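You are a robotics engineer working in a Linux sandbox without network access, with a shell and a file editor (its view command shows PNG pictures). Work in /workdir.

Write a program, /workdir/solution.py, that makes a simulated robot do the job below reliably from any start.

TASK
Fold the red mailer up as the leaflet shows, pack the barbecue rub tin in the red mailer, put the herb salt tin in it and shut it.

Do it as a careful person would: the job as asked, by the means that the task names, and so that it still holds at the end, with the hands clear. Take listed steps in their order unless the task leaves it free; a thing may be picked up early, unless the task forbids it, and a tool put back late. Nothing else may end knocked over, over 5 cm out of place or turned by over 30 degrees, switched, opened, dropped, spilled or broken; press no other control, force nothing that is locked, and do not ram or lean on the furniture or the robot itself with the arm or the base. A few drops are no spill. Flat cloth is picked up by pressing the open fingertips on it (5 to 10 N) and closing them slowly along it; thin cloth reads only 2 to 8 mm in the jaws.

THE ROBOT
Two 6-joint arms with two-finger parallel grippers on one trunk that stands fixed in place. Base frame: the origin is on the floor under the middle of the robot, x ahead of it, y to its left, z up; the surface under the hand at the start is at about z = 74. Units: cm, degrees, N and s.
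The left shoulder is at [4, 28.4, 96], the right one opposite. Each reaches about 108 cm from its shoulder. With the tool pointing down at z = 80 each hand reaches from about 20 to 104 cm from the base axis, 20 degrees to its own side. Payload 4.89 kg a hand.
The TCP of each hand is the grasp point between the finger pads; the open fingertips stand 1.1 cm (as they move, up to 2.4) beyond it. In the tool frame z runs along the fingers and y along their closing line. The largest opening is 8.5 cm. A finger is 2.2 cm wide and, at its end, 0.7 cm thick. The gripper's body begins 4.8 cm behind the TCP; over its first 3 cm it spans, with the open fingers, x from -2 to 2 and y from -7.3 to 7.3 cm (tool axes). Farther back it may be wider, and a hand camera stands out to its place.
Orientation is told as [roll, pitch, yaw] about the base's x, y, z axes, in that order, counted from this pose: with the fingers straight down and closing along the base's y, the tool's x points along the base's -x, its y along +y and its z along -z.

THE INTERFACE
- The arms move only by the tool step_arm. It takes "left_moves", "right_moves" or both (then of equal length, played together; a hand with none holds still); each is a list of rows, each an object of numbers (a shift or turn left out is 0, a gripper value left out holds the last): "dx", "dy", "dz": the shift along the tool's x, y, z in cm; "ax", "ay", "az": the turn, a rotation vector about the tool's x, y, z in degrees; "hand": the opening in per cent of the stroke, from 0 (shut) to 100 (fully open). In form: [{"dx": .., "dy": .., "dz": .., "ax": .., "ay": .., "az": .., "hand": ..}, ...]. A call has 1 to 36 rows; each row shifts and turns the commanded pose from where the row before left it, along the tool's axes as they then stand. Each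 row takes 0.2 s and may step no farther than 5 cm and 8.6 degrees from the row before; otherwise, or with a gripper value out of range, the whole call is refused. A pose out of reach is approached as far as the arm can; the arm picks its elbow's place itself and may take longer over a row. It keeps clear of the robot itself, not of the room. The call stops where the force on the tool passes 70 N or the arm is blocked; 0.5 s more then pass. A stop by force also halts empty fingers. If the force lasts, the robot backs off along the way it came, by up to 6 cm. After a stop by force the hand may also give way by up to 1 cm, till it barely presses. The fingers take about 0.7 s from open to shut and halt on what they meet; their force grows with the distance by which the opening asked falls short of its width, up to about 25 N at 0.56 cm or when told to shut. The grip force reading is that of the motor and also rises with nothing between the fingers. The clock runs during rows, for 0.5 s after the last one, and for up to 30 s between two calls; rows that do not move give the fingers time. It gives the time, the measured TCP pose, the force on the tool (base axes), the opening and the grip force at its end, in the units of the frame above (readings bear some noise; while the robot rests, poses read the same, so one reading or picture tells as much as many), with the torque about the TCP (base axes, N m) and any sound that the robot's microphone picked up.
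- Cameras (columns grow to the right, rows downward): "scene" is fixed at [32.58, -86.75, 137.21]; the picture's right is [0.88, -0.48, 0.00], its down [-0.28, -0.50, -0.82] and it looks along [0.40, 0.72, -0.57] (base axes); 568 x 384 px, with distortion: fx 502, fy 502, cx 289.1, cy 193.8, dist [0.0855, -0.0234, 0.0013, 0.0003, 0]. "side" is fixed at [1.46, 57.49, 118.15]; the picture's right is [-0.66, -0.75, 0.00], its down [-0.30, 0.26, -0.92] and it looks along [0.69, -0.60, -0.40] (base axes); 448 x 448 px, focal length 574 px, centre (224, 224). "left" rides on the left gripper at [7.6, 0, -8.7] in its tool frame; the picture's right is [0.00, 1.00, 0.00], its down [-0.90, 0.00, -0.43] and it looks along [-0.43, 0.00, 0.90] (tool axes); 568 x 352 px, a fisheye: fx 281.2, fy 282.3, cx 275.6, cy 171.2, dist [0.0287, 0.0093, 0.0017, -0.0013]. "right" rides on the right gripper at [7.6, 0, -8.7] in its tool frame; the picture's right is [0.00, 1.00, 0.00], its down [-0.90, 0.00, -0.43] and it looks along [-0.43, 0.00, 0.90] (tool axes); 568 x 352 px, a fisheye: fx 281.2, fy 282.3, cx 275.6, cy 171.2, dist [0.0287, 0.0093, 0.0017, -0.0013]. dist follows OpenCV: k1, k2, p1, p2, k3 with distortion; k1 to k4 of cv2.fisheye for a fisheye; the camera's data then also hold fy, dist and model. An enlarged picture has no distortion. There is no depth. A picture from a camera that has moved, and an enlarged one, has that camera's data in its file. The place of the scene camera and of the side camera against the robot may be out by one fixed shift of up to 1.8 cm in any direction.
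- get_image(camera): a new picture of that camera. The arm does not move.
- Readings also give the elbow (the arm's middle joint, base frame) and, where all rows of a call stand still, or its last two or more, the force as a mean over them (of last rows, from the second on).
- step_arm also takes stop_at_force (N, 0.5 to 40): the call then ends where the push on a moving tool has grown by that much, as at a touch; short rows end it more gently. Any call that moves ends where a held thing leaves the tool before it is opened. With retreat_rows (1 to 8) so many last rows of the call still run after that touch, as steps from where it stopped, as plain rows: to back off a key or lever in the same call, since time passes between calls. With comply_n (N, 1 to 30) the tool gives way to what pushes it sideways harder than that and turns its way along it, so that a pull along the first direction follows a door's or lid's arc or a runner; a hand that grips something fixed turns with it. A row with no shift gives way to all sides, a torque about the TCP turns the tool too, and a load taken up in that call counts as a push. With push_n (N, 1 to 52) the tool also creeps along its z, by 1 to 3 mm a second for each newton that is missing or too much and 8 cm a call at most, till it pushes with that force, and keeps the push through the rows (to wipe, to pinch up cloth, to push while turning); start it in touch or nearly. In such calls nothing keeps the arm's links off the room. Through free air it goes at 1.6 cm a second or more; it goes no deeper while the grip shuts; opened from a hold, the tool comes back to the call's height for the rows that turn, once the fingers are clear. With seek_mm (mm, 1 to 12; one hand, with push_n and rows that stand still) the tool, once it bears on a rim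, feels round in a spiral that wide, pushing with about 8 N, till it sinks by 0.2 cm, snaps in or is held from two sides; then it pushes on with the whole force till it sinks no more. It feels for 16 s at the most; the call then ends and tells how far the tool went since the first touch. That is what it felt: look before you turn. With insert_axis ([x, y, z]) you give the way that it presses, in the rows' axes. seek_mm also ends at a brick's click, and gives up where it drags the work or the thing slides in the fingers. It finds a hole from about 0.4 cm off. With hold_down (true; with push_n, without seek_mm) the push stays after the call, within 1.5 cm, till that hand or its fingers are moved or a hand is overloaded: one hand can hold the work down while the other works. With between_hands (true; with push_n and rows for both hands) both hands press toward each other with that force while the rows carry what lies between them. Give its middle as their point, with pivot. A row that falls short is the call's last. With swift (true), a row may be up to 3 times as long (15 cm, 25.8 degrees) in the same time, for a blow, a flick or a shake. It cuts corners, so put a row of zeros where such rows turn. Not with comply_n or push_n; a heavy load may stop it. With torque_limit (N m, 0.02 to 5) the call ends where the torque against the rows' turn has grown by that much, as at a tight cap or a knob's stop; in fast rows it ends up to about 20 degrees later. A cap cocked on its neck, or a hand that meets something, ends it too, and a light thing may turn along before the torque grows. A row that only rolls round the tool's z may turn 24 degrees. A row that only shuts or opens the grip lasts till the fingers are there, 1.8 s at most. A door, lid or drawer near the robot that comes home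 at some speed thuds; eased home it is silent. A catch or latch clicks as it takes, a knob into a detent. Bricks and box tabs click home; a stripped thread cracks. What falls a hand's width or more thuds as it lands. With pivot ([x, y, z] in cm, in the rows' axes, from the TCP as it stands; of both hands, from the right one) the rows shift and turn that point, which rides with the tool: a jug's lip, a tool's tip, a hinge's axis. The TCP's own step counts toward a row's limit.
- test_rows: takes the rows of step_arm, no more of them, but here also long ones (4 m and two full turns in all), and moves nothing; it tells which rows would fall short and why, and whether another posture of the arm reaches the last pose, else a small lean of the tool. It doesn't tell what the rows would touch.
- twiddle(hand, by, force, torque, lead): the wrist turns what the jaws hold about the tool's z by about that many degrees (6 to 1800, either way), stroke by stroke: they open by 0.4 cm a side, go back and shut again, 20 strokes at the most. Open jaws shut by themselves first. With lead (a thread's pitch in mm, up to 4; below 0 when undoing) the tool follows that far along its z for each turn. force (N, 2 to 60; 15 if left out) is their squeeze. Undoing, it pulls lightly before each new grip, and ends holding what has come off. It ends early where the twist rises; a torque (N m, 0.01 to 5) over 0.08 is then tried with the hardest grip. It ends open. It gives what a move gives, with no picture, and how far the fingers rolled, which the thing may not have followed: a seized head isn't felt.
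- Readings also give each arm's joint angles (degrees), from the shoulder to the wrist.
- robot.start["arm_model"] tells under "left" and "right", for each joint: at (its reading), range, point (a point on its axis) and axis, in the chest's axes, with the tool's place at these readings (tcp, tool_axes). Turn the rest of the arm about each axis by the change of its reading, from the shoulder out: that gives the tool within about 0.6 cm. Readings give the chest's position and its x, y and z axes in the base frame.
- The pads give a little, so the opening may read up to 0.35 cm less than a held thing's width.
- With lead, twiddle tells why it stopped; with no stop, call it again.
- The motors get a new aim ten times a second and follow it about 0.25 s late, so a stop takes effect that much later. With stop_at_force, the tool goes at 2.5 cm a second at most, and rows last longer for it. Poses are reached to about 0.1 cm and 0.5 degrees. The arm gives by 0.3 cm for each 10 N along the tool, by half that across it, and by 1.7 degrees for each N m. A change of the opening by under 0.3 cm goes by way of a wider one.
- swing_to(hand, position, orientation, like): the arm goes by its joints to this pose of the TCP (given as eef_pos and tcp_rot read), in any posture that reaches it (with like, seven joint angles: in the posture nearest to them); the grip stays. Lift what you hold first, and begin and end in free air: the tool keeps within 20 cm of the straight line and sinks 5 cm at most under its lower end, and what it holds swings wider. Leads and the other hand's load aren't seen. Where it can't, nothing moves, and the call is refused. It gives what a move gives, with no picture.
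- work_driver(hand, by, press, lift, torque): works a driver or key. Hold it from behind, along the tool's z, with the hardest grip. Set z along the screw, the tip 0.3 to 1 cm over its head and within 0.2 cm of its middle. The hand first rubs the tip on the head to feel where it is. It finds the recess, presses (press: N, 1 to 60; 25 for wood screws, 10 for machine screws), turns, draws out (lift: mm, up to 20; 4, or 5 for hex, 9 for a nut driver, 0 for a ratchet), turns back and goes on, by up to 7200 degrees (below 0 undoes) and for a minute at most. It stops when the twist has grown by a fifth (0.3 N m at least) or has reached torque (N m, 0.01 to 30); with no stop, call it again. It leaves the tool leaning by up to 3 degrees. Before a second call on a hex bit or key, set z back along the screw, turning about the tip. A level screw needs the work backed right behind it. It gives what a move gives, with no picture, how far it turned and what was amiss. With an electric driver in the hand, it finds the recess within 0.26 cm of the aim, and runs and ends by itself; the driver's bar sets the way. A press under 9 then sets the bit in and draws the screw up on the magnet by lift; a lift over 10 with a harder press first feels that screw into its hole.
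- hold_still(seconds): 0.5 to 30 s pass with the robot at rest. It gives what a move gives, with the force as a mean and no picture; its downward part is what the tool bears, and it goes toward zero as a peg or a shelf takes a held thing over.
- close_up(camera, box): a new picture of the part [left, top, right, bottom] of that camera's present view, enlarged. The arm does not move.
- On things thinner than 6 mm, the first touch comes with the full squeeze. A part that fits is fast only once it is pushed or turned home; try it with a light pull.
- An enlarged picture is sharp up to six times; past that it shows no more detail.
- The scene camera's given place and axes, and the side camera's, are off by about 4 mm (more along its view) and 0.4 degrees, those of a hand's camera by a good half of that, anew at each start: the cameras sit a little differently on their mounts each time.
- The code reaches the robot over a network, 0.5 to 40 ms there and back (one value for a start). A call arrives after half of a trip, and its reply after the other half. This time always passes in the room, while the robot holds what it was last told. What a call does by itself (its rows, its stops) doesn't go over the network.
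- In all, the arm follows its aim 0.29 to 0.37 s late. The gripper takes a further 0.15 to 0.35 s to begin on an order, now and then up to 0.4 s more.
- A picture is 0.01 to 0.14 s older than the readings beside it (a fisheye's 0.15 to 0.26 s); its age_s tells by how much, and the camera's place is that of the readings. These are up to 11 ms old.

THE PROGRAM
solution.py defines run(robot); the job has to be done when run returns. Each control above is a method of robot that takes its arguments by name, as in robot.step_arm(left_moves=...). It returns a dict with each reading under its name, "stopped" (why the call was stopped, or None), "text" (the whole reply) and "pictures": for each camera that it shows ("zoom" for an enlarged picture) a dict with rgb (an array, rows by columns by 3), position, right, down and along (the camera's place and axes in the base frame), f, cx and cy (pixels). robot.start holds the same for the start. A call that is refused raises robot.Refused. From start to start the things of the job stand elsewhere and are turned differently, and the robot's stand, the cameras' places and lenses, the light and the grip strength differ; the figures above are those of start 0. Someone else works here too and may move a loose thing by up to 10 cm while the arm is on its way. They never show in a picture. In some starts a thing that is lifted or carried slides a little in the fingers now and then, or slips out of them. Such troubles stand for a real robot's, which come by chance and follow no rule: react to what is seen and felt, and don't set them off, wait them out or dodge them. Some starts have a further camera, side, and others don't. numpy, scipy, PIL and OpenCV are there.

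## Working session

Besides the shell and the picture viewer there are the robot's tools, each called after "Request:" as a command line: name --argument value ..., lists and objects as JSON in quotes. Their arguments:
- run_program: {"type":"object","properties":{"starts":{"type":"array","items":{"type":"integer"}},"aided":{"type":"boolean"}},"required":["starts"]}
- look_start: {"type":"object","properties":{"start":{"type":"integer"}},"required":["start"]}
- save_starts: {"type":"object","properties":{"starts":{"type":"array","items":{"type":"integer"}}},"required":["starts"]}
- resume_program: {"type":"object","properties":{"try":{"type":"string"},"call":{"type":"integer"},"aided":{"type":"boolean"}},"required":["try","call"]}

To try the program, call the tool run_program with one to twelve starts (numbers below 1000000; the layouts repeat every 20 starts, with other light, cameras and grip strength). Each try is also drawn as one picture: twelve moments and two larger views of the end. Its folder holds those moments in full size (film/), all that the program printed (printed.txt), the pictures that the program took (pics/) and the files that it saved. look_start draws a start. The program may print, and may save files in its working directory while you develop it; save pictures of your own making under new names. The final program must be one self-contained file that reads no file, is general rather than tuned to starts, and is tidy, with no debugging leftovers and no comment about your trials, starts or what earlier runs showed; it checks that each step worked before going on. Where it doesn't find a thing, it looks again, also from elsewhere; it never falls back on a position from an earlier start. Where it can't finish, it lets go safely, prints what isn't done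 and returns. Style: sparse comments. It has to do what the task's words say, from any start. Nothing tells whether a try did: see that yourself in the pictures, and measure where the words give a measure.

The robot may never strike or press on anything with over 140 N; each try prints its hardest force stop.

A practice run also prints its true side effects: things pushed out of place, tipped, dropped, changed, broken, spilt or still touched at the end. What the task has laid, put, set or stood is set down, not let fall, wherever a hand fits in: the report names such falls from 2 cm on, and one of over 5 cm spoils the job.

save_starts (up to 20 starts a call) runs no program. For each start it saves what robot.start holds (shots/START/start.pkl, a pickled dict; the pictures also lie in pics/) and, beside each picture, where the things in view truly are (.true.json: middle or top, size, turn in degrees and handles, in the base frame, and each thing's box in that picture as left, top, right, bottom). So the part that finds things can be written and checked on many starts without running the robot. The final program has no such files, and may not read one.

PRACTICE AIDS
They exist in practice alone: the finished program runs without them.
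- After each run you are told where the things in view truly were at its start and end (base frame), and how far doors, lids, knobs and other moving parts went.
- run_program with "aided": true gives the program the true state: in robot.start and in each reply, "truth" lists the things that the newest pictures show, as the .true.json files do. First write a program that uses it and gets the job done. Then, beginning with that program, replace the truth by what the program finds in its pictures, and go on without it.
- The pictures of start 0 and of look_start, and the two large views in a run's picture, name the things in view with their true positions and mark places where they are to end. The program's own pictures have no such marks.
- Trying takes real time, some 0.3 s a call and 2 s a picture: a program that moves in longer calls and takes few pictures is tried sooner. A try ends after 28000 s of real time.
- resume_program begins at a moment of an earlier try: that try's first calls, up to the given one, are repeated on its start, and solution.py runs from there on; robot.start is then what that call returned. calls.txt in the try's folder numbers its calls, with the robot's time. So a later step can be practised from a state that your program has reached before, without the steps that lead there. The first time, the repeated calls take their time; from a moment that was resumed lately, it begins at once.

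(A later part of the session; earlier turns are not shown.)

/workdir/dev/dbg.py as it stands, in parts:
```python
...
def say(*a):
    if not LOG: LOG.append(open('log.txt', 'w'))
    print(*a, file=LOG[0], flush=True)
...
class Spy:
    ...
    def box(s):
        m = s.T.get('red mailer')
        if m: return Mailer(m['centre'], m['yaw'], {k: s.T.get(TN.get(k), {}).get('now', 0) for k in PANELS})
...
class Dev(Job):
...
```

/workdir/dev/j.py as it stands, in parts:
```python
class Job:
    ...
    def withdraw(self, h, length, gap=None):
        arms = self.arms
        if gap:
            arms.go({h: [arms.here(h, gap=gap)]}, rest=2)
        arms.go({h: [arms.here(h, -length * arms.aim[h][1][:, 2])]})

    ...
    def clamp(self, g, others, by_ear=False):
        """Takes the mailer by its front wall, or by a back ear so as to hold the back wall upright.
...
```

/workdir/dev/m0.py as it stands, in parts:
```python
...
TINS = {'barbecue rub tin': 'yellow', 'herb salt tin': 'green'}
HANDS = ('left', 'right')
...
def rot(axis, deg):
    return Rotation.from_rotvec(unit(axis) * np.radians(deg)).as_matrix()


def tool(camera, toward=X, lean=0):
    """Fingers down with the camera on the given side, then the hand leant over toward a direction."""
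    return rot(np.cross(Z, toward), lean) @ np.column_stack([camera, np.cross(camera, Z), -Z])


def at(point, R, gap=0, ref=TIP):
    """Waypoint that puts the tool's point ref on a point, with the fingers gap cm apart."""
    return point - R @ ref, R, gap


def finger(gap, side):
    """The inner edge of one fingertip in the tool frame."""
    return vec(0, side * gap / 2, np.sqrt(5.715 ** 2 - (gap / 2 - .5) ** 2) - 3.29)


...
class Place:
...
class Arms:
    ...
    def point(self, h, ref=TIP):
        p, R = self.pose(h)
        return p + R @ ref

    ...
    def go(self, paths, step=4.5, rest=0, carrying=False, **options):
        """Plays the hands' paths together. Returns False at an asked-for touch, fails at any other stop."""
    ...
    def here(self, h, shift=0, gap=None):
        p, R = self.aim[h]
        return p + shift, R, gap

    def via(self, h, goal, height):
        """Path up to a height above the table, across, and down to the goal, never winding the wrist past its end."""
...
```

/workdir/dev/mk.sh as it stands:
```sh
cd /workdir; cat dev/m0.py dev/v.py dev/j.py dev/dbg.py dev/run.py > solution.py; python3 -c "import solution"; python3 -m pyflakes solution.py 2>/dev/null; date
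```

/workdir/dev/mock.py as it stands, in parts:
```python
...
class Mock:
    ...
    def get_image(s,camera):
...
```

```bash
cd /workdir; cat dev/dbg.py; cat dev/res.py; cat dev/mock.py; cat dev/kin.py
```

```text
import pickle, sys, time
from PIL import Image
np.set_printoptions(precision=2, suppress=True, linewidth=200)
LOG = []
def say(*a):
    if not LOG: LOG.append(open('log.txt', 'w'))
    print(*a, file=LOG[0], flush=True)
TN = {'front': 'front wall', 'back': 'back wall', 'lid': 'lid', 'tuck': 'tuck flap'}
for _s, _w in ((-1, 'left'), (1, 'right')):
    for _k, _n in (('front ear', 'front ear'), ('back ear', 'back ear'), ('wing', 'lid wing'), ('outer', 'outer wall'), ('top', 'wall top'), ('inner', 'inner wall')):
        TN[_k, _s] = _w + ' ' + _n
def short(k):
    return k[0] if isinstance(k, str) else 'LR'[k[1] > 0] + ''.join(w[0] for w in k[0].split())
class Spy:
    fine = 1
    def __init__(s, robot):
        s.r = robot; s.T = {}; s.start = robot.start; s.Refused = robot.Refused; s.n = 0; s.last = robot.start; s.old = {}; s.note(robot.start, '')
    def note(s, r, k):
        for t in r.get('truth') or []: s.T[t['name'].replace('red mailer ', '')] = t
        if k in ('step_arm', 'hold_still'):
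            s.last = r
            f = sys._getframe(2); names = []
            while f and len(names) < 2:
                if f.f_code.co_name not in ('go', 'push', 'wait', 'f'): names.append(f'{f.f_code.co_name}:{f.f_lineno}')
                f = f.f_back
            new = {k: round(s.T[n]['now'], 1) for k, n in TN.items() if n in s.T}
            m = s.T.get('red mailer')
            pose = (*m['centre'][:2], m['yaw']) if m else ''
            ch = ' '.join(f'{short(k)}={v}' for k, v in new.items() if abs(s.old.get(k, 0) - v) > s.fine)
            s.old.update({k: v for k, v in new.items() if abs(s.old.get(k, 0) - v) > s.fine})
            say(f" {s.n} {r['t']:.0f}s", '<'.join(names), pose if pose != s.old.get('pose') else '', ch,
                *[f"{h[0]}{r[h + '_grip_width']:.2f}" + (str(np.round(r[h + '_wrist_force']).astype(int)) if np.linalg.norm(r[h + '_wrist_force']) > 3 else '') for h in HANDS])
            s.old['pose'] = pose
            if r.get('stopped') and 'as was asked' not in r['stopped']: say('  !', s.n, r['stopped'][:120])
            for w in ('heard', 'short by'):
                i = r.get('text', '').find(w)
                if i >= 0: say('  *', s.n, r['text'][max(0, i - 200 * (w != 'heard')):i + 40].replace('\n', ' '))
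        return r
    def __getattr__(s, k):
        def f(**kw):
            s.n += 1
            return s.note(getattr(s.r, k)(**kw), k)
        return f
    def box(s):
        m = s.T.get('red mailer')
        if m: return Mailer(m['centre'], m['yaw'], {k: s.T.get(TN.get(k), {}).get('now', 0) for k in PANELS})
_fit, _misfit = fit, misfit
class Dev(Job):
    seen = []
    def dump(self, b): return b and dict(c=b.c, yaw=b.yaw, angle=dict(b.angle))
    def view(self, h):
        v = super().view(h); self.seen = self.seen[-1:] + [v]
        p = {k: x for k, x in v.picture.items() if k != 'rgb'}; n = self.robot.n
        Image.fromarray(np.asarray(v.picture['rgb'])).save(f'v{n:03d}.png')
        pickle.dump(dict(p=p, h=h, by=sys._getframe(1).f_code.co_name, truth=self.dump(self.robot.box()), est=self.dump(self.box), T=dict(self.robot.T)), open(f'v{n:03d}.pkl', 'wb'))
        return v
    def report(self, tag, views):
        b, t = self.box, self.robot.box()
        line = ' '.join(f'{short(k)}={v:.0f}' + (f'({t.angle[k]:.0f})' if t else '') for k, v in b.angle.items() if abs(v) > 1.5 or t and abs(t.angle[k]) > 1.5)
        say(f'# {self.robot.n} {tag} mis %.3f' % misfit(views, b), b.c[:2], '%.1f' % wrap(b.yaw), *(('err', (b.c - t.c)[:2], '%.1f' % wrap(b.yaw - t.yaw)) if t else ()), line)
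        pickle.dump(dict(box=self.dump(b), mount=self.mount, table=self.table, latched=self.latched, tins={k: (p.c, p.yaw) for k, p in self.tins.items()}), open(f's{self.robot.n:03d}.state', 'wb'))
    def survey(self):
        super().survey(); say('# table', self.table, self.mount); self.report('survey', self.seen)
    def look(self, before, parts):
        t0 = time.process_time()
        try: super().look(before, parts)
        finally: self.report('look %.1fs' % (time.process_time() - t0), self.seen)
    def has_moved(self, h):
        b = self.box; r = super().has_moved(h); v = self.seen[-1]
        q, sc = fit([v], b, (), 2, .12)
        say(f'# {self.robot.n} moved? {r} %.2f %.3f' % (np.linalg.norm(q.c - b.c), (sc - v.score(b.polygons())) / (1 + v.red.sum())))
        return r
    def pry(self, h, name, *a):
        try: super().pry(h, name, *a)
        finally: self.report('pry', self.seen[-1:])
    def find(self, name, views=()):
        super().find(name, views); p, t = self.tins[name], self.robot.T.get(name)
        say(f'# {self.robot.n} tin', name[:4], p.c[:2], '%.0f' % p.yaw, *(('err', p.c[:2] - t['centre'][:2], '%.0f' % (wrap(2 * (p.yaw - t['yaw'])) / 2)) if t else ()))
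    def achieve(self, what, action, *a, **k):
        def act():
            say('## ' + what)
            try: action()
            except Exception as e:
                say('## FAILED', repr(e)[:150]); raise
        super().achieve(what, act, *a, **k)
import sys, glob, pickle
run, call, code = sys.argv[1], int(sys.argv[2]), sys.stdin.read()
f = max(g for g in glob.glob(f'runs/{run}/s*.state') if int(g[-9:-6]) <= call)
open('dev/run.py', 'w').write(f'''

def run(robot):
    st = pickle.loads({open(f, 'rb').read()!r})
    spy = Spy(robot); spy.n = {call}
    job = self = Dev(spy); arms = job.arms
    job.mount, job.table, job.latched = st['mount'], st['table'], st['latched']
    box = job.box = Mailer(st['box']['c'], st['box']['yaw'], st['box']['angle'])
    job.tins = {{k: Place(*p) for k, p in st['tins'].items()}}
''' + ''.join('    ' + l + '\n' for l in code.splitlines()))
print(f)
import sys, pickle, traceback
sys.path.insert(0,'/workdir')
import solution as S
from solution import *
n=int(sys.argv[1]) if len(sys.argv)>1 else 5
st=pickle.load(open(f'/workdir/shots/{n}/start.pkl','rb'))
def stack():
    f=sys._getframe(1); o={}
    while f: o.setdefault(f.f_code.co_name,f); f=f.f_back
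    return o
class Mock:
    class Refused(Exception): pass
    def __init__(s):
        s.start=st; a=Arms(s); s.P={h:a.pose(h) for h in HANDS}; s.g={h:8.5 for h in HANDS}; s.t=0; s.job=None
        s.b=Mailer((66,4),float(sys.argv[2]) if len(sys.argv)>2 else 130); s.tins={'y':Place((60,35),30),'g':Place((72,-33),100)}; s.held={}; s.pics=0; s.calls=0
    def reply(s,text=''):
        r={'t':s.t,'stopped':None,'text':text}
        for h in HANDS:
            p,R=s.P[h]; r[h+'_eef_pos']=list(p); r[h+'_tcp_rot']=list(Rotation.from_matrix(R@np.diag([-1.,1,-1])).as_euler('xyz',degrees=True)); r[h+'_wrist_force']=[0,0,0]
            r[h+'_grip_width']=5.4 if h in s.held else max(.28,s.g[h])
        return r
    def step_arm(s,**k):
        s.calls+=1
        for h in HANDS:
            rows=k.get(h+'_moves')
            if not rows: continue
            assert len(rows)<=36
            for r in rows:
                p,R=s.P[h]; d=vec(*[r.get(a,0) for a in('dx','dy','dz')]); w=vec(*[r.get(a,0) for a in('ax','ay','az')])
                assert np.linalg.norm(d)<=5 and np.linalg.norm(w)<=8.6
                s.P[h]=p+R@d,R@Rotation.from_rotvec(w,degrees=True).as_matrix()
                if 'hand' in r: s.g[h]=r['hand']*.085
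            p,R=s.P[h]
            for c,t in s.tins.items():
                if s.g[h]<1 and h not in s.held and 'pick' in stack() and np.linalg.norm(p-t.c)<4: s.held[h]=c
            if s.g[h]>6: s.held.pop(h,None)
            if h in s.held: s.tins[s.held[h]]=Place(p,np.degrees(np.arctan2(R[1,0],R[0,0])))
            m=len(rows)
        s.t+=.2*m+.5
        return s.reply('heard: click, click' if 'side_wall' in stack() else '')
    def hold_still(s,seconds): s.t+=seconds; return s.reply()
    def get_image(s,camera):
        s.pics+=1; f=stack()
        if s.job.box is not None and 'survey' not in f: s.b=s.job.box.changed((),np.zeros(3))
        if 'pry' in f: s.b.angle[f['pry'].f_locals['name']]=24
        p,R=s.P[camera]; pic=dict(st['pictures'][camera]); pic.update(position=p+R@vec(7.6,0,-8.7),right=R@Y,down=R@unit(vec(-.9,0,-.43)),along=R@unit(vec(-.43,0,.9)))
        v=View(pic); im=np.zeros((352,568,3),np.uint8)+np.uint8([70,55,40])
        im[v.silhouette([faces([(46.5,-63),(115,-63),(115,58),(46.5,58)])[0]+74*Z])>0]=220
        im[v.silhouette(s.b.polygons())>0]=(190,55,55)
        for c,t in s.tins.items(): im[v.silhouette([np.array([t(a,b,1.9) for a,b in((4.2,2.7),(-4.2,2.7),(-4.2,-2.7),(4.2,-2.7))])])>0]=(230,180,30) if c=='y' else (40,130,70)
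        pic['rgb']=im
        return {'pictures':{camera:pic}}
S.mount_error=lambda *a: np.zeros(3)
m=Mock(); j=(Dev(Spy(m)) if hasattr(S,'Dev') else Job(m)); m.job=j; j.work(); print(m.t,m.calls,m.pics)
import numpy as np, pickle
from scipy.spatial.transform import Rotation as Rot
AM=pickle.load(open('/workdir/shots/0/start.pkl','rb'))['arm_model']
J=[0,1,3,4,5,6]
def fk(h,q):
    m=AM[h]; R=np.eye(3); t=np.array([0,0,96.]); pts=[];ax=[]
    for j,a in zip(J,q):
        p=np.array(m['point'][j]); w=np.array(m['axis'][j]); w=w/np.linalg.norm(w)
        pts.append(R@p+t); ax.append(R@w)
        Q=Rot.from_rotvec(w*np.radians(a-m['at'][j])).as_matrix()
        t=t+R@(p-Q@p); R=R@Q
    return R@np.array(m['tcp'])+t,R@np.array(m['tool_axes']).T,np.array(pts),np.array(ax)
def q0(h): return np.array([AM[h]['at'][j] for j in J])
def ik(h,p,R,q):
    q=q.copy()
    for i in range(40):
        P,Q,pts,ax=fk(h,q); e=np.r_[p-P,20*Rot.from_matrix(R@Q.T).as_rotvec()]
        if np.linalg.norm(e)<.02: break
        Jm=np.vstack([np.cross(ax,P-pts).T,20*ax.T]); d=np.linalg.solve(Jm.T@Jm+.5*np.eye(6),Jm.T@e)
        q+=np.degrees(d*min(1,.2/np.abs(d).max()))
    lim=np.array([AM[h]['range'][j] for j in J])
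    return q,np.linalg.norm(e),min((q-lim[:,0]).min(),(lim[:,1]-q).min())
def track(h,p,R,q=None):
    q=q0(h) if q is None else q
    P,Q,_,_=fk(h,q); rv=Rot.from_matrix(R@Q.T).as_rotvec(); n=int(max(1,np.linalg.norm(p-P)/8,np.linalg.norm(rv)/.3))
    for k in range(1,n+1): q,e,m=ik(h,P+(p-P)*k/n,Rot.from_rotvec(rv*k/n).as_matrix()@Q,q)
    return q,e,m
```

```bash
cd /workdir; ls runs; for s in 2 7; do echo == $s; awk '/## lock the left/{c++} c==1' runs/033_start$s/log.txt | head -40; done; echo; echo == 3;  awk '/## lock the left/{c++} c==1' runs/033_start3/log.txt | head -60
```

```text
002_start12
003_start12
004_start16
005_start16
006_start16
007_start16
008_start16
009_start16
010_start16
011_start16
012_start16
013_start13
014_start13
015_start12
015_start5
015_start9
016_start5
017_start9
018_start16
019_start12
020_start12
021_start12
021_start18
022_start12
022_start18
022_start5
023_start5
024_start5
025_start5
026_start5
027_start5
028_start12
028_start5
029_start5
030_start5
031_start5
032_start5
033_start10
033_start17
033_start2
033_start3
033_start4
033_start7
034_start7
== 2
## lock the left side wall
 196 412s approach:491<clamp:711   l0.01 r3.47
# 197 moved? False 0.18 0.005
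 198 413s clamp:712<side_wall:732   l0.01 r3.47
 199 415s pinch:505<clamp:713   l0.01 r0.30
 200 417s clamp:717<side_wall:732 (52.3, -0.1, -90.0) b=92 l0.01 r0.30[2 0 6]
 201 418s side_wall:733<act:1047 (52.2, -0.1, -90.0) Ro=6 l0.01 r0.30[ 2 -1  7]
 202 419s side_wall:734<act:1047 (52.2, -0.2, -91.0) Lo=7 Lt=7 Li=6 l0.01[1 3 2] r0.30[ 1 -1  5]
 203 420s side_wall:735<act:1047 (52.2, -0.1, -90.0) Lo=16 Lt=9 Li=8 Ro=1 l0.01 r0.30[-2 -2  8]
 204 423s side_wall:737<act:1047  Lo=90 Lt=31 Li=12 l0.01[0 4 1] r0.30[-1 -1  8]
 205 425s side_wall:738<act:1047  Lt=20 Li=6 l5.50 r0.30[-1 -2  7]
 206 428s side_wall:739<act:1047  Lt=66 Li=51 l5.68 r0.30[ 0 -1  9]
 207 430s side_wall:740<act:1047 (52.1, -0.1, -90.0) Li=75 l3.58 r0.30[1 2 8]
 208 432s side_wall:741<act:1047  Li=92 l3.57 r0.30[0 1 7]
 209 434s side_wall:744<act:1047  Li=113 l0.93 r0.30[ 0 -1  8]
 210 436s side_wall:745<act:1047   l0.95[-1 -3  0] r0.30[-1 -1  8]
 211 438s side_wall:746<act:1047   l0.95[ 1 -1 22] r0.30[1 1 6]
 212 439s side_wall:744<act:1047  Lt=70 Li=111 l0.92[ 0 -2  2] r0.30
  ! 212 stopped in row 2 (left hand): the held thing left the tool; the commanded pose is now the measured one
 213 441s side_wall:744<act:1047 (52.1, 0.0, -90.0)  l0.92 r0.30
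 214 443s side_wall:745<act:1047 (52.1, -0.1, -90.0)  l1.00 r0.30
 215 445s side_wall:746<act:1047   l1.00[ 0 -1 23] r0.30
 216 446s side_wall:744<act:1047 (52.1, 0.0, -90.0) Lt=64 Li=116 l0.93 r0.30
  ! 216 stopped in row 2 (left hand): the held thing left the tool; the commanded pose is now the measured one
 217 448s side_wall:744<act:1047 (52.2, 0.0, -90.0)  l0.94[-2  0 -3] r0.32
 218 450s side_wall:745<act:1047   l0.94 r0.32
 219 452s side_wall:746<act:1047 (52.1, -0.1, -90.0) Lt=68 Li=112 l0.94[-2  3 22] r0.29
 220 455s side_wall:752<act:1047  Lt=64 Li=104 l3.00 r0.29
 221 456s side_wall:753<act:1047 (52.5, 0.2, -92.0) Lo=52 Lt=39 Li=69 Rbe=88 l2.98 r0.29
 222 458s withdraw:515<side_wall:754  b=79 l2.98 r2.99
 223 460s withdraw:516<side_wall:754   l2.98 r2.99
 224 463s views_from:429<look:467   l0.00 r0.03
# 226 look 1.9s mis 0.018 [52.38  0.  ] -91.5 err [-0.12 -0.2 ] 0.5 f=92(88) b=75(79) l=-17(-25) t=-5(2) Lfe=90(90) Lbe=91(89) Lo=50(52) Lt=54(39) Li=48(69) Rfe=90(90) Rbe=90(88)
== 7
## lock the left side wall
 170 364s approach:491<clamp:711   l0.00 r3.49
# 171 moved? False 0.28 0.004
 172 366s clamp:712<side_wall:732   l0.00 r3.49
 173 368s pinch:505<clamp:713   l0.00 r0.28
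 174 369s clamp:717<side_wall:732  b=92 l0.00 r0.28
 175 370s side_wall:733<act:1047 (59.4, 0.0, -91.0) Ro=4 l0.00 r0.28
 176 371s side_wall:734<act:1047 (59.4, -0.1, -91.0) Lo=7 Lt=6 Li=6 l0.00[0 3 2] r0.28[ 1 -3  0]
 177 373s side_wall:735<act:1047 (59.4, 0.2, -91.0) Lo=16 Lt=8 Ro=1 l0.00 r0.28
 178 376s side_wall:737<act:1047 (59.4, 0.0, -91.0) Lo=90 Lt=29 Li=12 l0.00[0 4 1] r0.32[ 1 -3 -1]
 179 377s side_wall:738<act:1047 (59.1, 0.0, -90.0) Lt=19 Li=6 l5.48 r0.27
 180 380s side_wall:739<act:1047 (59.0, 0.0, -89.0) Lt=70 Li=48 l5.52 r0.27
 181 382s side_wall:740<act:1047 (59.0, 0.0, -90.0) Lo=87 Lt=79 Li=60 l3.57 r0.27
 182 384s side_wall:741<act:1047 (59.1, 0.0, -90.0) Lt=77 Li=81 l3.50 r0.27
 183 386s side_wall:744<act:1047 (59.2, 0.0, -90.0) Lo=90 Lt=69 Li=111 l0.93 r0.27
 184 387s side_wall:745<act:1047   l0.93 r0.27[ 1 -2  2]
 185 389s side_wall:746<act:1047   l0.94[-2  1 21] r0.27
 186 392s side_wall:744<act:1047 (59.2, 0.1, -90.0)  l0.91[ 0 -3 11] r0.27
 187 394s side_wall:745<act:1047   l0.91[ 2 -2 10] r0.27
 188 396s side_wall:746<act:1047 (59.1, 0.1, -90.0)  l0.91[-2  0 26] r0.27
 189 397s side_wall:744<act:1047 (59.2, 0.1, -90.0)  l0.91 r0.27
  ! 189 stopped in row 2 (left hand): the held thing left the tool; the commanded pose is now the measured one
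 190 398s side_wall:744<act:1047 (59.3, 0.2, -91.0)  l0.91[-1  0 -3] r0.27[2 0 3]
 191 400s side_wall:745<act:1047 (59.2, 0.2, -91.0)  l0.98 r0.27
 192 402s side_wall:746<act:1047 (59.3, 0.2, -91.0)  l0.98[-2  3 21] r0.27
 193 404s side_wall:752<act:1047  Li=101 l3.03 r0.27
 194 406s side_wall:753<act:1047 (59.4, 0.3, -92.0) Lo=51 Lt=42 Li=67 Rbe=88 l3.03 r0.27
 195 407s withdraw:515<side_wall:754  b=80 l3.03 r2.99
 196 408s withdraw:516<side_wall:754  l=-25 l3.03 r2.99
 197 411s views_from:429<look:467   l0.00 r0.00
# 199 look 1.4s mis 0.018 [59.44  0.31] -92.1 err [0.04 0.01] -0.1 f=90(87) b=78(80) l=-23(-25) t=3(2) Lfe=90(89) Lbe=94(89) Lo=52(51) Lt=52(42) Li=51(67) Rfe=90(90) Rbe=90(88)

== 3
## lock the left side wall
 154 338s approach:491<clamp:711   l0.00 r3.46
# 155 moved? False 0.12 0.001
 156 340s clamp:712<side_wall:732   l0.00 r3.46
 157 342s pinch:505<clamp:713 (57.5, 0.0, -90.0) l=-26 l0.00 r0.30
 158 343s clamp:717<side_wall:732 (57.6, 0.0, -91.0) b=92 l0.00 r0.30
 159 344s side_wall:733<act:1047  Ro=6 l0.00 r0.30[1 1 6]
 160 346s side_wall:734<act:1047 (57.6, -0.1, -91.0) Lo=7 Lt=6 Li=5 l0.00 r0.30[0 0 6]
 161 347s side_wall:735<act:1047 (57.6, 0.1, -91.0) Lo=15 Lt=9 Li=8 Ro=1 l0.00 r0.30[ 0 -2  4]
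 162 350s side_wall:737<act:1047 (57.6, 0.0, -91.0) Lo=90 Lt=30 Li=12 l0.00[0 3 1] r0.30[ 0 -3  2]
 163 351s side_wall:738<act:1047  Lt=20 Li=6 l5.59 r0.30
 164 354s side_wall:739<act:1047  Lt=66 Li=53 l5.59 r0.30[2 0 4]
 165 355s side_wall:740<act:1047 (57.5, 0.1, -90.0) Lo=88 Lt=73 Li=68 l3.46 r0.30[1 2 4]
 166 357s side_wall:741<act:1047  Lt=77 Li=82 l3.50[1 2 5] r0.30
 167 360s side_wall:744<act:1047  Lo=90 Lt=71 Li=109 l0.92 r0.30
 168 361s side_wall:745<act:1047 (57.5, 0.1, -91.0)  l0.99 r0.30[ 1 -2  3]
 169 363s side_wall:746<act:1047  Lt=80 Li=100 l0.99[-2  4 20] r0.30[ 2 -1  3]
  * 169 heard: click, click
 170 365s side_wall:752<act:1047   l2.97 r0.30[ 2 -1  3]
 171 366s side_wall:753<act:1047 (57.5, 0.1, -90.0)  l2.97 r0.30
 172 368s withdraw:515<side_wall:754   l2.97 r3.00
 173 369s withdraw:516<side_wall:754   l2.97 r3.00
 174 372s views_from:429<look:467   l0.00 r0.00
# 176 look 1.5s mis 0.009 [57.5  0. ] -90.2 err [ 0.  -0.1] -0.2 f=92(88) b=90(91) l=-24(-26) t=1(2) Lfe=90(90) Lbe=95(90) Lo=91(90) Lt=90(80) Li=90(99) Rfe=90(90) Rbe=92(90)
## lock the right side wall
 177 379s approach:491<clamp:711   l3.48 r0.00
# 178 moved? False 0.00 0.000
 179 380s clamp:712<side_wall:732   l3.48 r0.00
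 180 382s pinch:505<clamp:713   l0.30 r0.00
 181 383s side_wall:733<act:1047 (57.4, 0.2, -90.0)  l0.30 r0.00
 182 385s side_wall:734<act:1047 (57.5, 0.2, -90.0) Ro=7 Rt=4 Ri=4 l0.30 r0.00
 183 386s side_wall:735<act:1047 (57.5, 0.1, -90.0) Ro=16 Rt=9 Ri=8 l0.30 r0.00
 184 389s side_wall:737<act:1047 (57.5, 0.3, -89.0) Ro=90 Rt=27 Ri=12 l0.31[-1  3 -1] r0.00[ 0 -3  1]
 185 390s side_wall:738<act:1047 (57.4, 0.2, -90.0) Rt=18 Ri=6 l0.31 r5.48
 186 393s side_wall:739<act:1047 (57.5, 0.2, -90.0) Rt=99 Ri=15 l0.26 r5.52
 187 395s side_wall:740<act:1047 (57.4, 0.0, -91.0) Ri=37 l0.32 r3.58
 188 396s side_wall:741<act:1047 (57.4, 0.1, -91.0) Ri=58 l0.29 r3.58
 189 399s side_wall:744<act:1047 (57.5, 0.1, -91.0) Rt=77 Ri=103 l0.33[ 1 -3 -2] r0.90[-2  2  6]
 190 401s side_wall:745<act:1047 (57.5, 0.1, -90.0) Rt=80 Ri=100 l0.33 r0.97[1 3 6]
  * 190 heard: click, click
 191 403s side_wall:746<act:1047  Rt=85 Ri=96 l0.33[ 1 -3 -2] r0.97[-2  0 22]
 192 405s side_wall:752<act:1047 (57.4, 0.1, -90.0) Ri=94 l0.33 r3.00
 193 407s side_wall:753<act:1047 (57.4, 0.2, -90.0)  l0.28 r3.00
 194 408s withdraw:515<side_wall:754 (57.4, 0.1, -90.0)  l2.99 r3.00
 195 410s withdraw:516<side_wall:754   l2.99 r3.00
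 196 414s views_from:429<look:467   l0.03 r0.00
# 198 look 1.3s mis 0.009 [57.5  0. ] -89.8 err [ 0.1 -0.1] 0.2 f=93(89) b=90(91) l=-23(-25) t=1(2) Lfe=90(90) Lbe=95(90) Lo=91(90) Lt=90(80) Li=90(99) Rfe=90(90) Rbe=92(90) Ro=91(90) Rt=90(85) Ri=90(94)
## pack the barbecue rub tin
 199 419s pick:767<pack:827   l8.33 r0.00
# 200 tin barb [64.6  43.97] 178 err [-0.   -0.03] -2
 201 420s pick:773<pack:827   l8.33 r0.00
 202 422s pick:774<pack:827   l8.33 r0.00
 203 424s pick:776<pack:827   l5.38 r0.00
 204 427s carry:791<pack:831   l5.38 r0.00
# 205 moved? False 0.12 0.004
 206 431s carry:791<pack:835   l5.38 r0.00
 207 433s set_down:786<pack:836   l5.38 r0.00
 208 435s set_down:787<pack:836   l6.41 r0.00
 209 437s pack:839<act:1047   l0.00 r0.00
 210 438s pack:840<act:1047   l0.00 r0.00
```

View /workdir/start0/pics/000_scene.png

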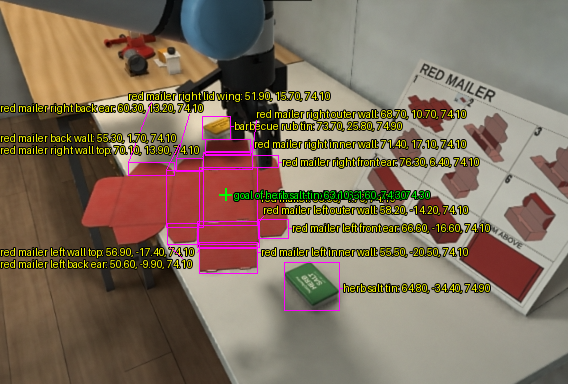

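```bash
cd /workdir; cat > dev/head5.py <<'EOF'


def boot(robot, n, latched=()):
    spy = Spy(robot); spy.n = n
    job = Dev(spy); job.table = (46.5, -62.5, 59); job.latched = set(latched)
    for h in HANDS: spy.get_image(camera=h)
    spy.get_image(camera='scene')
    job.box = spy.box()
    job.tins = {k: Place(spy.T[k]['centre'], spy.T[k]['yaw']) for k in TINS if k in spy.T}
    return spy, job
EOF
cat dev/head5.py > dev/run.py; cat >> dev/run.py <<'EOF'


def run(robot):
    spy, self = boot(robot, 113); arms, box = self.arms, self.box
    spy.fine = .25
    say(box.c, box.yaw, box.angle)
    h, g, s = 'left', 'right', -1
    out = s * box.u
    low = np.sign(tool(-box.v)[:, 1] @ out)
    sweep = lambda u, z, lean, gap: at(box(u * s, 2.7, z), tool(-box.v, out, lean), gap, finger(gap, low))
    astride = lambda u, z, lean, gap: at(box(u * s, 2.7, z), tool(-box.v, -box.v, lean), gap)
    self.has_moved = lambda h: False
    held = self.clamp(g, {h: arms.via(h, sweep(26, 3, 45, 0), 12)}, by_ear=True)
    arms.go({g: [held(3), held(6)], h: [sweep(26, .75, 45, 0)]})
    arms.go({h: [sweep(21.5, .75, 45, 0), sweep(21, 2.5, 45, 0)]}, step=2)
    arms.go({g: [held(3), held(0)]})
    arms.go({h: [sweep(u, z, 45, 0) for u, z in ((18.5, 6), (15, 8.3), (11, 9), (8.3, 8.8))]}, step=2)
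    p, R, _ = held(0); hinge = box(0, 5.66, .14)
    def back(a):
        U = rot(box.u, a); say('back', a)
        arms.go({g: [(hinge + U @ (p - hinge), U @ R, 0)]}, rest=2)
    back(1)
    arms.go({h: [sweep(12.5, 5.5, 50, 5.5)]}, rest=2)
    arms.go({h: [sweep(10.6, 4.3, lean, 5.5) for lean in (50, 41, 33, 25, 16, 8, 0)]}, step=1)
    for a in (0, -1, -2, -3, -4, -6, -3): back(a)
    for a in (1, 3, 5, 1, -2): back(a)
    arms.go({h: [astride(8.8, 3.8, 0, 5.5), astride(9, 3.6, 0, 3.5)]}, rest=2)
    arms.go({h: [astride(9.1, 2.8, 18, 3.5), astride(9.2, 1.9, 37, 3.5)]}, step=1)
    arms.go({h: [astride(10, 1.9, 37, 2.5), astride(10, 1.9, 37, 0)]}, rest=4)
    arms.go({h: [astride(10, 1.9, 37, .75)]}, rest=3)
    for a in (-1, -2, -3, -4, -6, -3): back(a)
    arms.go({h: [astride(10, .7, 37, .75)]}, step=.2, stop_at_force=30); say(arms.point(h)[2])
    arms.go({h: [arms.here(h, gap=3)]}, rest=2)
    arms.go({h: [at(box(10 * s, 2, 11), tool(-box.v, -box.v, 30), 3)]})
    self.withdraw(g, 10, 3)
    try: arms.go({'right': [at(box(10, 0, 30), tool(-X)), at(box(10, 60, 40), tool(-X)), at(box(10, 0, 30), tool(-X))], 'left': [at(box(-20, 0, 30), tool(-X))]})
    except Failed: pass
    say(arms.now['text'][:700], arms.now['stopped'], list(arms.now))
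EOF
sh dev/mk.sh
```

```text
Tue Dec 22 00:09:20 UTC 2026
```

Request:
resume_program --try "028_start5" --call 113 --aided true

```text
start 5: the program ran to its end; ended at 321 s after 42 calls; force stops 0; side effects: none; picture: runs/035_start5/film.png
truly, at the start (base frame, cm): red mailer middle [71.4, 11.7, 74.1], turned 177.0 degrees; barbecue rub tin middle [66.3, 34.4, 74.9], turned -145.0 degrees; red mailer inside top [71.4, 11.3, 74.3], turned 177.0 degrees; herb salt tin middle [78.6, -31.4, 74.9], turned -69.0 degrees; red mailer tuck flap middle [70.0, -14.0, 74.1], turned to -0.0 degrees (shut 90.0, open 0.0); red mailer right front ear middle [59.4, 21.0, 74.1], turned to -0.0 degrees (shut 90.0, open 0.0); red mailer right lid wing middle [58.9, -5.1, 74.1], turned to 0.0 degrees (shut 90.0, open 0.0); red mailer lid middle [70.4, -5.7, 74.1], turned to -0.0 degrees (shut 90.0, open 0.0); red mailer front wall middle [71.9, 20.5, 74.1], turned to 0.0 degrees (shut 90.0, open 0.0); red mailer right outer wall middle [57.9, 12.5, 74.1], turned to -0.0 degrees (shut 90.0, open 0.0); red mailer right wall top middle [54.4, 12.6, 74.1], turned to 0.0 degrees (shut 90.0, open 0.0); red mailer right inner wall middle [51.0, 12.8, 74.1], turned to 0.0 degrees (shut 90.0, open 0.0); red mailer left lid wing middle [81.9, -6.4, 74.1], turned to 0.0 degrees (shut 90.0, open 0.0); red mailer back wall middle [70.9, 2.9, 74.1], turned to -0.0 degrees (shut 90.0, open 0.0); red mailer right back ear middle [58.4, 3.7, 74.1], turned to 0.0 degrees (shut 90.0, open 0.0); red mailer left front ear middle [84.4, 19.7, 74.1], turned to -0.0 degrees (shut 90.0, open 0.0)
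truly, at the end (base frame, cm): red mailer middle [57.7, -0.2, 74.1], turned -91.0 degrees; barbecue rub tin middle [66.3, 34.4, 74.9], turned -145.0 degrees; red mailer inside top [58.1, -0.2, 74.3], turned -91.0 degrees; herb salt tin middle [78.6, -31.4, 74.9], turned -69.0 degrees; red mailer tuck flap middle [71.4, -0.3, 92.0], turned to 2.3 degrees (shut 90.0, open 0.0); red mailer left lid wing middle [67.1, 11.2, 85.1], turned to 0.4 degrees (shut 90.0, open 0.0); red mailer left wall top middle [57.8, 9.9, 80.5], turned to 81.2 degrees (shut 90.0, open 0.0); red mailer right lid wing middle [66.8, -11.8, 85.1], turned to 0.5 degrees (shut 90.0, open 0.0); red mailer left outer wall middle [57.8, 10.2, 77.3], turned to 89.6 degrees (shut 90.0, open 0.0); red mailer lid middle [67.0, -0.3, 85.0], turned to -27.1 degrees (shut 90.0, open 0.0); red mailer left inner wall middle [57.8, 9.5, 77.5], turned to 98.1 degrees (shut 90.0, open 0.0); red mailer left back ear middle [61.3, 9.8, 77.4], turned to 89.5 degrees (shut 90.0, open 0.0); red mailer left front ear middle [54.5, 9.9, 77.3], turned to 89.5 degrees (shut 90.0, open 0.0); red mailer front wall middle [51.9, -0.1, 77.3], turned to 87.3 degrees (shut 90.0, open 0.0); red mailer back wall middle [63.7, -0.2, 77.3], turned to 84.2 degrees (shut 90.0, open 0.0); red mailer right back ear middle [61.0, -10.2, 77.4], turned to 89.5 degrees (shut 90.0, open 0.0)
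truly, parts that move: red mailer tuck flap turns from 90 (shut) to 0 (open) degrees: -0 at the start, -0 to 2.3 on the way, 2.3 at the end; red mailer right front ear turns from 90 (shut) to 0 (open) degrees: -0 at the start, -0 to 90 on the way, 89.8 at the end; red mailer right lid wing turns from 90 (shut) to 0 (open) degrees: 0 at the start, 0 to 0.5 on the way, 0.5 at the end; red mailer lid turns from 90 (shut) to 0 (open) degrees: -0 at the start, -27.2 to -0 on the way, -27.1 at the end; red mailer front wall turns from 90 (shut) to 0 (open) degrees: 0 at the start, 0 to 88.1 on the way, 87.3 at the end; red mailer right outer wall turns from 90 (shut) to 0 (open) degrees: -0 at the start, -0 to 4.5 on the way, 0.5 at the end; red mailer right wall top turns from 90 (shut) to 0 (open) degrees: 0 at the start, 0 to 0.6 on the way, 0.6 at the end; red mailer right inner wall turns from 90 (shut) to 0 (open) degrees: 0 at the start, 0 to 0.3 on the way, 0.2 at the end
```

```bash
cd /workdir; cat runs/035_start5/log.txt
```

```text
[57.9 -0.2 74. ] -90.0 {'base': 0, 'front': 0, 'back': 79.5, 'lid': -27.2, 'tuck': 0, ('front ear', -1): 89.6, ('back ear', -1): 89.9, ('wing', -1): 0.4, ('outer', -1): -0.0, ('top', -1): 0.6, ('inner', -1): 0, ('front ear', 1): 90.0, ('back ear', 1): 89.6, ('wing', 1): 0.5, ('outer', 1): 0, ('top', 1): 0.5, ('inner', 1): 0.0}
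 117 261s approach:491<clamp:711 (57.9, -0.2, -90.0) f=88.1 b=79.5 l=-27.2 Lfe=89.6 Lbe=89.9 Lw=0.4 Lt=0.6 Rfe=90.0 Rbe=89.6 Rw=0.5 Rt=0.5 l0.00 r3.47
 118 262s clamp:712<run:1074   l0.00 r3.47
 119 264s pinch:505<clamp:713   l0.00 r0.28
 120 265s clamp:717<run:1074 (57.8, -0.1, -91.0) b=90.8 Rbe=89.3 l0.00 r0.28
 121 266s run:1075<<module>:74 (57.9, -0.1, -91.0) b=91.1 Rbe=88.9 Ro=4.5 l0.00 r0.28
 122 268s run:1076<<module>:74 (57.9, -0.4, -91.0) Lo=7.4 Lt=6.8 Li=6.3 Rbe=89.7 Ri=0.3 l0.00[1 3 0] r0.28[ 0 -4  1]
 123 269s run:1077<<module>:74 (57.9, -0.1, -91.0) Lo=15.4 Lt=8.3 Li=7.5 Rbe=89.4 Ro=1.2 l0.00 r0.31
 124 272s run:1078<<module>:74 (57.9, -0.3, -91.0) Lfe=90.2 Lo=90.4 Lt=29.4 Li=11.7 Rbe=90.2 Ro=0.8 l0.00[-1  4  1] r0.31[ 2 -4  0]
back 1
 125 273s back:1082<run:1083 (57.8, -0.3, -90.0) b=92.2 Li=11.3 l0.00 r0.31
 126 274s run:1084<<module>:74 (57.7, -0.2, -90.0) Lt=20.6 Li=5.6 Rbe=90.5 l5.49 r0.31
 127 277s run:1085<<module>:74  b=91.4 Lfe=89.7 Lo=90.1 Lt=67.6 Li=49.7 l5.51 r0.26
back 0
 128 279s back:1082<run:1086  b=91.0 Lo=89.7 Lt=68.7 Rbe=90.2 l5.51 r0.26
back -1
 129 280s back:1082<run:1086  b=89.6 Lo=90.2 Li=48.6 l5.51 r0.26
back -2
 130 281s back:1082<run:1086  b=88.5 Lo=89.8 Lt=69.6 Rbe=89.8 l5.51 r0.26
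back -3
 131 282s back:1082<run:1086  b=87.9 Lo=89.4 Lt=70.1 Li=48.3 l5.51 r0.26
back -4
 132 284s back:1082<run:1086  b=86.8 Rbe=90.7 l5.51 r0.26
back -6
 133 285s back:1082<run:1086  b=84.6 Lt=70.4 Li=47.9 Rbe=90.4 l5.51 r0.26
back -3
 134 286s back:1082<run:1086  b=87.5 Lo=89.1 Lt=70.9 Li=47.6 l5.51 r0.26
back 1
 135 288s back:1082<run:1087  b=91.3 Li=47.3 Rbe=89.9 l5.51 r0.26
back 3
 136 289s back:1082<run:1087  Lt=71.4 l5.51 r0.26[2 0 4]
back 5
 137 290s back:1082<run:1087  Li=47.0 l5.51 r0.26[ 1 -2  7]
back 1
 138 291s back:1082<run:1087  b=88.3 l5.51 r0.26[0 0 5]
back -2
 139 293s back:1082<run:1087  b=85.5 l5.51 r0.26[ 2 -1  4]
 140 295s run:1088<<module>:74 (57.7, -0.1, -90.0) Lfe=89.2 Lbe=89.1 Lo=87.1 Lt=70.6 Li=69.2 Rbe=89.4 l3.61 r0.26[0 1 4]
 141 297s run:1089<<module>:74  Lfe=89.5 Lbe=89.5 Lo=89.5 Lt=89.1 Li=68.0 l3.59 r0.26[0 2 4]
 142 299s run:1090<<module>:74 (57.8, -0.1, -91.0) Lo=90.0 Lt=71.5 Li=108.6 Rbe=89.1 Ro=0.5 l0.94[-1  2  2] r0.26[ 0 -2  4]
 143 301s run:1091<<module>:74 (57.7, -0.1, -91.0) Lt=71.8 Li=108.3 l0.94[0 2 2] r0.26[0 0 4]
back -1
 144 302s back:1082<run:1092  b=85.8 l0.94[0 3 2] r0.26[ 0 -1  5]
back -2
 145 303s back:1082<run:1092  b=85.4 l0.94[1 3 2] r0.26[ 1 -1  5]
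back -3
 146 305s back:1082<run:1092  b=84.2 l0.94[0 2 4] r0.26[1 0 4]
back -4
 147 306s back:1082<run:1092  b=82.9 l0.94[-1  3  3] r0.26[ 2 -1  4]
back -6
 148 307s back:1082<run:1092  b=82.5 l0.94[1 2 4] r0.32[ 1 -2  2]
back -3
 149 308s back:1082<run:1092 (57.7, -0.2, -91.0) b=84.1 Lt=72.2 Li=107.9 Rbe=89.5 l0.94[-1  3  2] r0.32[ 0 -1  4]
 150 311s run:1093<<module>:74  Lo=89.7 Lt=81.4 Li=99.0 l0.94[-1  2 20] r0.32[ 1 -3  5]
  * 150 heard: click, click
75.54327477588649
 151 313s run:1094<<module>:74  Li=98.1 l3.03 r0.32[ 0 -1  4]
 152 314s run:1095<<module>:74   l3.03 r0.32[ 0 -2  5]
 153 317s withdraw:515<run:1096   l3.02 r3.02
 154 318s withdraw:516<run:1096  f=87.3 l3.02 r3.02
 155 321s run:1097<<module>:74  t=2.3 l0.02 r0.00
  * 155 les: [13.1, 60.7, 0.0, 2.3, 63.1, 89.9, 13.1] right_elbow: [41.78, -32.81, 116.7] right hand out of reach, approached as far as the arm can: row 10 (row 10: joint 3 at its end (1 is at the shoulder); short by 0.9 cm and 0.0 degrees) left jo
t: 320.8
left_eef_pos: [57.96, 19.88, 106.32]
left_tcp_rot: [0.2, 0.0, -0.1]
left_wrist_force: [-0.1, -0.4, 0.2]
left_wrist_torque: [-0.01, 0.0, 0.0]
left_grip_width: 0.02
left_gripper_force: 20.0
left_joint angles: [9.4, 8.6, 0.0, 92.4, 101.0, 90.2, 9.3]
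left_elbow: [12.04, 40.08, 138.04]
right_eef_pos: [82.87, -10.33, 110.3]
right_tcp_rot: [0.1, 0.0, 0.0]
right_wrist_force: [0.0, 0.0, 0.0]
right_wrist_torque: [0.01, 0.02, 0.01]
right_grip_width: 0.0
right_gripper_force: 20.6
right_joint angles: [13.1, 60.7, 0.0, 2.3, 63.1, 89.9, 13.1]
right_elbow: [41.78, -32.81, 116.7]
right hand out of reach, approached as far as the arm can: row 10 (row 10: joint 3 at its end (1 is at the shoulder); sho None ['stopped', 'text', 't', 'left_eef_pos', 'left_tcp_rot', 'left_wrist_force', 'left_wrist_torque', 'left_grip_width', 'left_gripper_force', 'left_joint angles', 'left_elbow', 'right_eef_pos', 'right_tcp_rot', 'right_wrist_force', 'right_wrist_torque', 'right_grip_width', 'right_gripper_force', 'right_joint angles', 'right_elbow', 'right hand out of reach, approached as far as the arm can', "left joints allow a turn about the tool's z of", "right joints allow a turn about the tool's z of", 'chest position', 'chest axes', 'truth', 'pictures']
```

```bash
cd /workdir; awk '/## fold the left wing/{c++} c>=1' runs/033_start3/log.txt | cut -c1-260 | head -70; for s in 2 4 7 17 3 10; do echo == $s; grep -E '^##|  !' runs/033_start$s/log.txt | cut -c1-110 | awk '/lock the left/{exit} {print}' | uniq -c; done
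```

```text
## fold the left wing
 233 479s approach:491<clamp:711   l4.96 r3.49
# 234 moved? False 0.18 0.006
 235 480s clamp:712<wing:858   l4.96 r3.49
 236 482s pinch:505<clamp:713 (57.5, 0.2, -90.0)  l4.96 r0.31
 237 484s wing:859<act:1047   l4.96 r0.31
 238 486s pinch:505<wing:860  l=-24 l0.28 r0.31
 239 491s wing:863<act:1047 (57.4, 0.0, -89.0) l=-16 t=-35 Lw=150 l0.49[ 1 11  5] r0.33[ -1 -10   2]
 240 499s wing:865<act:1047  t=-38 l0.49[ 3 10  4] r0.33[ -2 -10   0]
 241 502s wing:866<act:1047 (57.4, 0.0, -90.0) l=-12 t=-14 Lw=96 l0.27[1 2 5] r0.33[-2 -4  0]
 242 504s withdraw:515<wing:868 (57.4, 0.2, -90.0) l=-22 Lw=89 l2.99 r0.26
 243 505s withdraw:516<wing:868 (57.4, 0.2, -89.0)  l2.99 r0.26
 244 506s withdraw:515<wing:869   l2.99 r3.00
 245 508s withdraw:516<wing:869   l2.99 r3.00
 246 512s views_from:429<look:467   l0.00 r0.01
# 248 look 3.4s mis 0.037 [57.62  0.06] -89.4 err [ 0.23 -0.14] -0.4 f=99(90) b=90(91) l=-18(-22) t=-19(-14) Lfe=90(90) Lbe=95(90) Lw=89(89) Lo=91(90) Lt=90(80) Li=90(99) Rfe=90(90) Rbe=92(90) Ro=91(90) Rt=90(85) Ri=90(94)
## fold the right wing
 249 520s approach:491<clamp:711   l3.51 r5.03
# 250 moved? False 0.12 0.009
 251 522s clamp:712<wing:858   l3.51 r5.03
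 252 524s pinch:505<clamp:713 (57.3, 0.2, -89.0)  l0.28 r5.03
 253 525s wing:859<act:1047 (57.4, 0.2, -89.0)  l0.28 r5.03
 254 527s pinch:505<wing:860  l=-20 l0.28 r0.29
 255 532s wing:863<act:1047 (57.4, 0.2, -90.0) b=90 l=-15 t=-33 Rw=151 l0.32 r0.45[-3 -1  5]
 256 540s wing:865<act:1047 (57.3, 0.1, -91.0)  l0.32[3 2 0] r0.48[-1 -1  4]
 257 543s wing:866<act:1047 (57.4, 0.2, -90.0) b=88 l=-11 t=-14 Rw=95 l0.32[ 1 -3  1] r0.28[-2  0  7]
 258 545s withdraw:515<wing:868 (57.4, 0.2, -89.0) l=-21 Rw=90 l0.29 r2.98
 259 546s withdraw:516<wing:868 (57.4, 0.3, -89.0)  l0.29 r2.98
 260 548s withdraw:515<wing:869 (57.3, 0.2, -89.0)  l2.99 r2.98
 261 549s withdraw:516<wing:869   l2.99 r2.98
 262 554s views_from:429<look:467   l0.00 r0.01
# 264 look 3.7s mis 0.041 [57.62  0.06] -89.1 err [ 0.33 -0.14] -0.1 f=99(90) b=90(88) l=-23(-21) t=-13(-14) Lfe=90(90) Lbe=95(90) Lw=89(89) Lo=91(90) Lt=90(80) Li=90(99) Rfe=90(90) Rbe=92(90) Rw=90(90) Ro=91(90) Rt=90(85) Ri=90(94)
## fold the tuck
 265 560s approach:491<tuck:876   l0.00 r5.96
  * 265  row 11 (row 11: joint 3 at its end (1 is at the shoulder); short by 1.1 cm and 5.0 degrees) left jo
## FAILED Failed('a hand fell short of its goal')
 266 564s views_from:429<look:467   l0.00 r0.00
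# 268 look 1.8s mis 0.038 [57.62  0.06] -89.1 err [ 0.33 -0.14] -0.1 f=104(90) b=90(88) l=-23(-21) t=-16(-14) Lfe=90(90) Lbe=95(90) Lw=89(89) Lo=91(90) Lt=90(80) Li=90(99) Rfe=90(90) Rbe=92(90) Rw=90(90) Ro=91(90) Rt=90(85) Ri=90(94)
## fold the tuck
 269 569s approach:491<tuck:876   l0.00 r6.07
  * 269  row 11 (row 11: joint 3 at its end (1 is at the shoulder); short by 1.8 cm and 7.0 degrees) left jo
## FAILED Failed('a hand fell short of its goal')
 270 572s views_from:429<look:467   l0.00 r0.00
# 272 look 2.0s mis 0.038 [57.62  0.12] -88.9 err [ 0.33 -0.08] 0.1 f=104(90) b=90(88) l=-23(-21) t=-13(-14) Lfe=90(90) Lbe=95(90) Lw=89(89) Lo=91(90) Lt=90(80) Li=90(99) Rfe=90(90) Rbe=92(90) Rw=90(90) Ro=91(90) Rt=90(85) Ri=90(94)
## fold the tuck
 273 577s approach:491<tuck:876   l0.00 r5.98
  * 273  row 11 (row 11: joint 3 at its end (1 is at the shoulder); short by 1.4 cm and 6.0 degrees) left jo
## FAILED Failed('a hand fell short of its goal')
 274 580s views_from:429<look:467   l0.00 r0.00
# 276 look 1.2s mis 0.041 [57.62  0.12] -88.9 err [ 0.33 -0.08] 0.1 f=104(90) b=90(88) l=-23(-21) t=-12(-14) Lfe=90(90) Lbe=95(90) Lw=89(89) Lo=91(90) Lt=90(80) Li=90(99) Rfe=90(90) Rbe=92(90) Rw=90(90) Ro=91(90) Rt=90(85) Ri=90(94)
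## fold the tuck
 277 585s approach:491<tuck:876   l0.00 r6.01
  * 277  row 11 (row 11: joint 3 at its end (1 is at the shoulder); short by 1.3 cm and 5.0 degrees) left jo
## FAILED Failed('a hand fell short of its goal')
 278 588s views_from:429<look:467   l0.00 r0.00
# 280 look 1.5s mis 0.037 [57.62  0.12] -89.2 err [ 0.33 -0.08] -0.2 f=104(90) b=90(88) l=-23(-21) t=-13(-14) Lfe=90(90) Lbe=95(90) Lw=89(89) Lo=91(90) Lt=90(80) Li=90(99) Rfe=90(90) Rbe=92(90) Rw=90(90) Ro=91(90) Rt=90(85) Ri=90(94)
== 2
      1 ## move the barbecue rub tin aside
      1 ## move the herb salt tin aside
      1 ## raise the front wall
      1 ## lay the blank out
      1 ## FAILED Failed('the front does not come off the table')
      1 ## raise the front wall
      1 ## raise the back wall
      1 ## fold the right ears in
      1 ## turn the mailer to the robot
      1 ## fold the left ears in
== 4
      1 ## move the barbecue rub tin aside
      1 ## move the herb salt tin aside
      1   ! 27 stopped in row 9 (right hand): the held thing left the tool; the commanded pose is now the measured one
      1 ## FAILED Failed('stopped in row 9 (right hand): the held thing left the tool; the commanded pose is now the m
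      1 ## move the herb salt tin aside
      1 ## raise the front wall
      3 ## lay the blank out
      1 ## raise the back wall
      1 ## fold the right ears in
      1 ## turn the mailer to the robot
      1 ## fold the left ears in
== 7
      1 ## move the barbecue rub tin aside
      1 ## move the herb salt tin aside
      1 ## raise the front wall
      3 ## lay the blank out
      1 ## raise the back wall
      1 ## fold the right ears in
      1 ## turn the mailer to the robot
      1 ## fold the left ears in
== 17
      1 ## move the barbecue rub tin aside
      1 ## move the herb salt tin aside
      1 ## raise the front wall
      7 ## lay the blank out
      1 ## FAILED Failed('could not lay the blank out')
      1 ## raise the front wall
      1 ## lay the blank out
      1 ## raise the back wall
      1   ! 141 stopped in row 1 (right hand): the force on the tool passed its limit at 70 N (the readings are from a
      1 ## FAILED Failed('stopped in row 1 (right hand): the force on the tool passed its limit at 70 N (the readings 
      1 ## raise the back wall
      1 ## fold the right ears in
      1 ## turn the mailer to the robot
      1 ## fold the left ears in
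== 3
      1 ## move the barbecue rub tin aside
      1 ## move the herb salt tin aside
      1 ## raise the front wall
      1 ## lay the blank out
      1 ## raise the back wall
      1 ## fold the right ears in
      1 ## turn the mailer to the robot
      1 ## fold the left ears in
== 10
      1 ## move the barbecue rub tin aside
      1 ## raise the front wall
      1 ## lay the blank out
      1   ! 26 stopped in row 8 (left hand): the force on the tool passed its limit at 70 N (the readings are from aft
      1 ## FAILED Failed('stopped in row 8 (left hand): the force on the tool passed its limit at 70 N (the readings a
      1 ## lay the blank out
      1   ! 38 stopped in row 8 (left hand): the force on the tool passed its limit at 70 N (the readings are from aft
      1 ## FAILED Failed('stopped in row 8 (left hand): the force on the tool passed its limit at 70 N (the readings a
      1 ## lay the blank out
      1 ## raise the back wall
      1 ## fold the right ears in
      1 ## turn the mailer to the robot
      1 ## fold the left ears in
```

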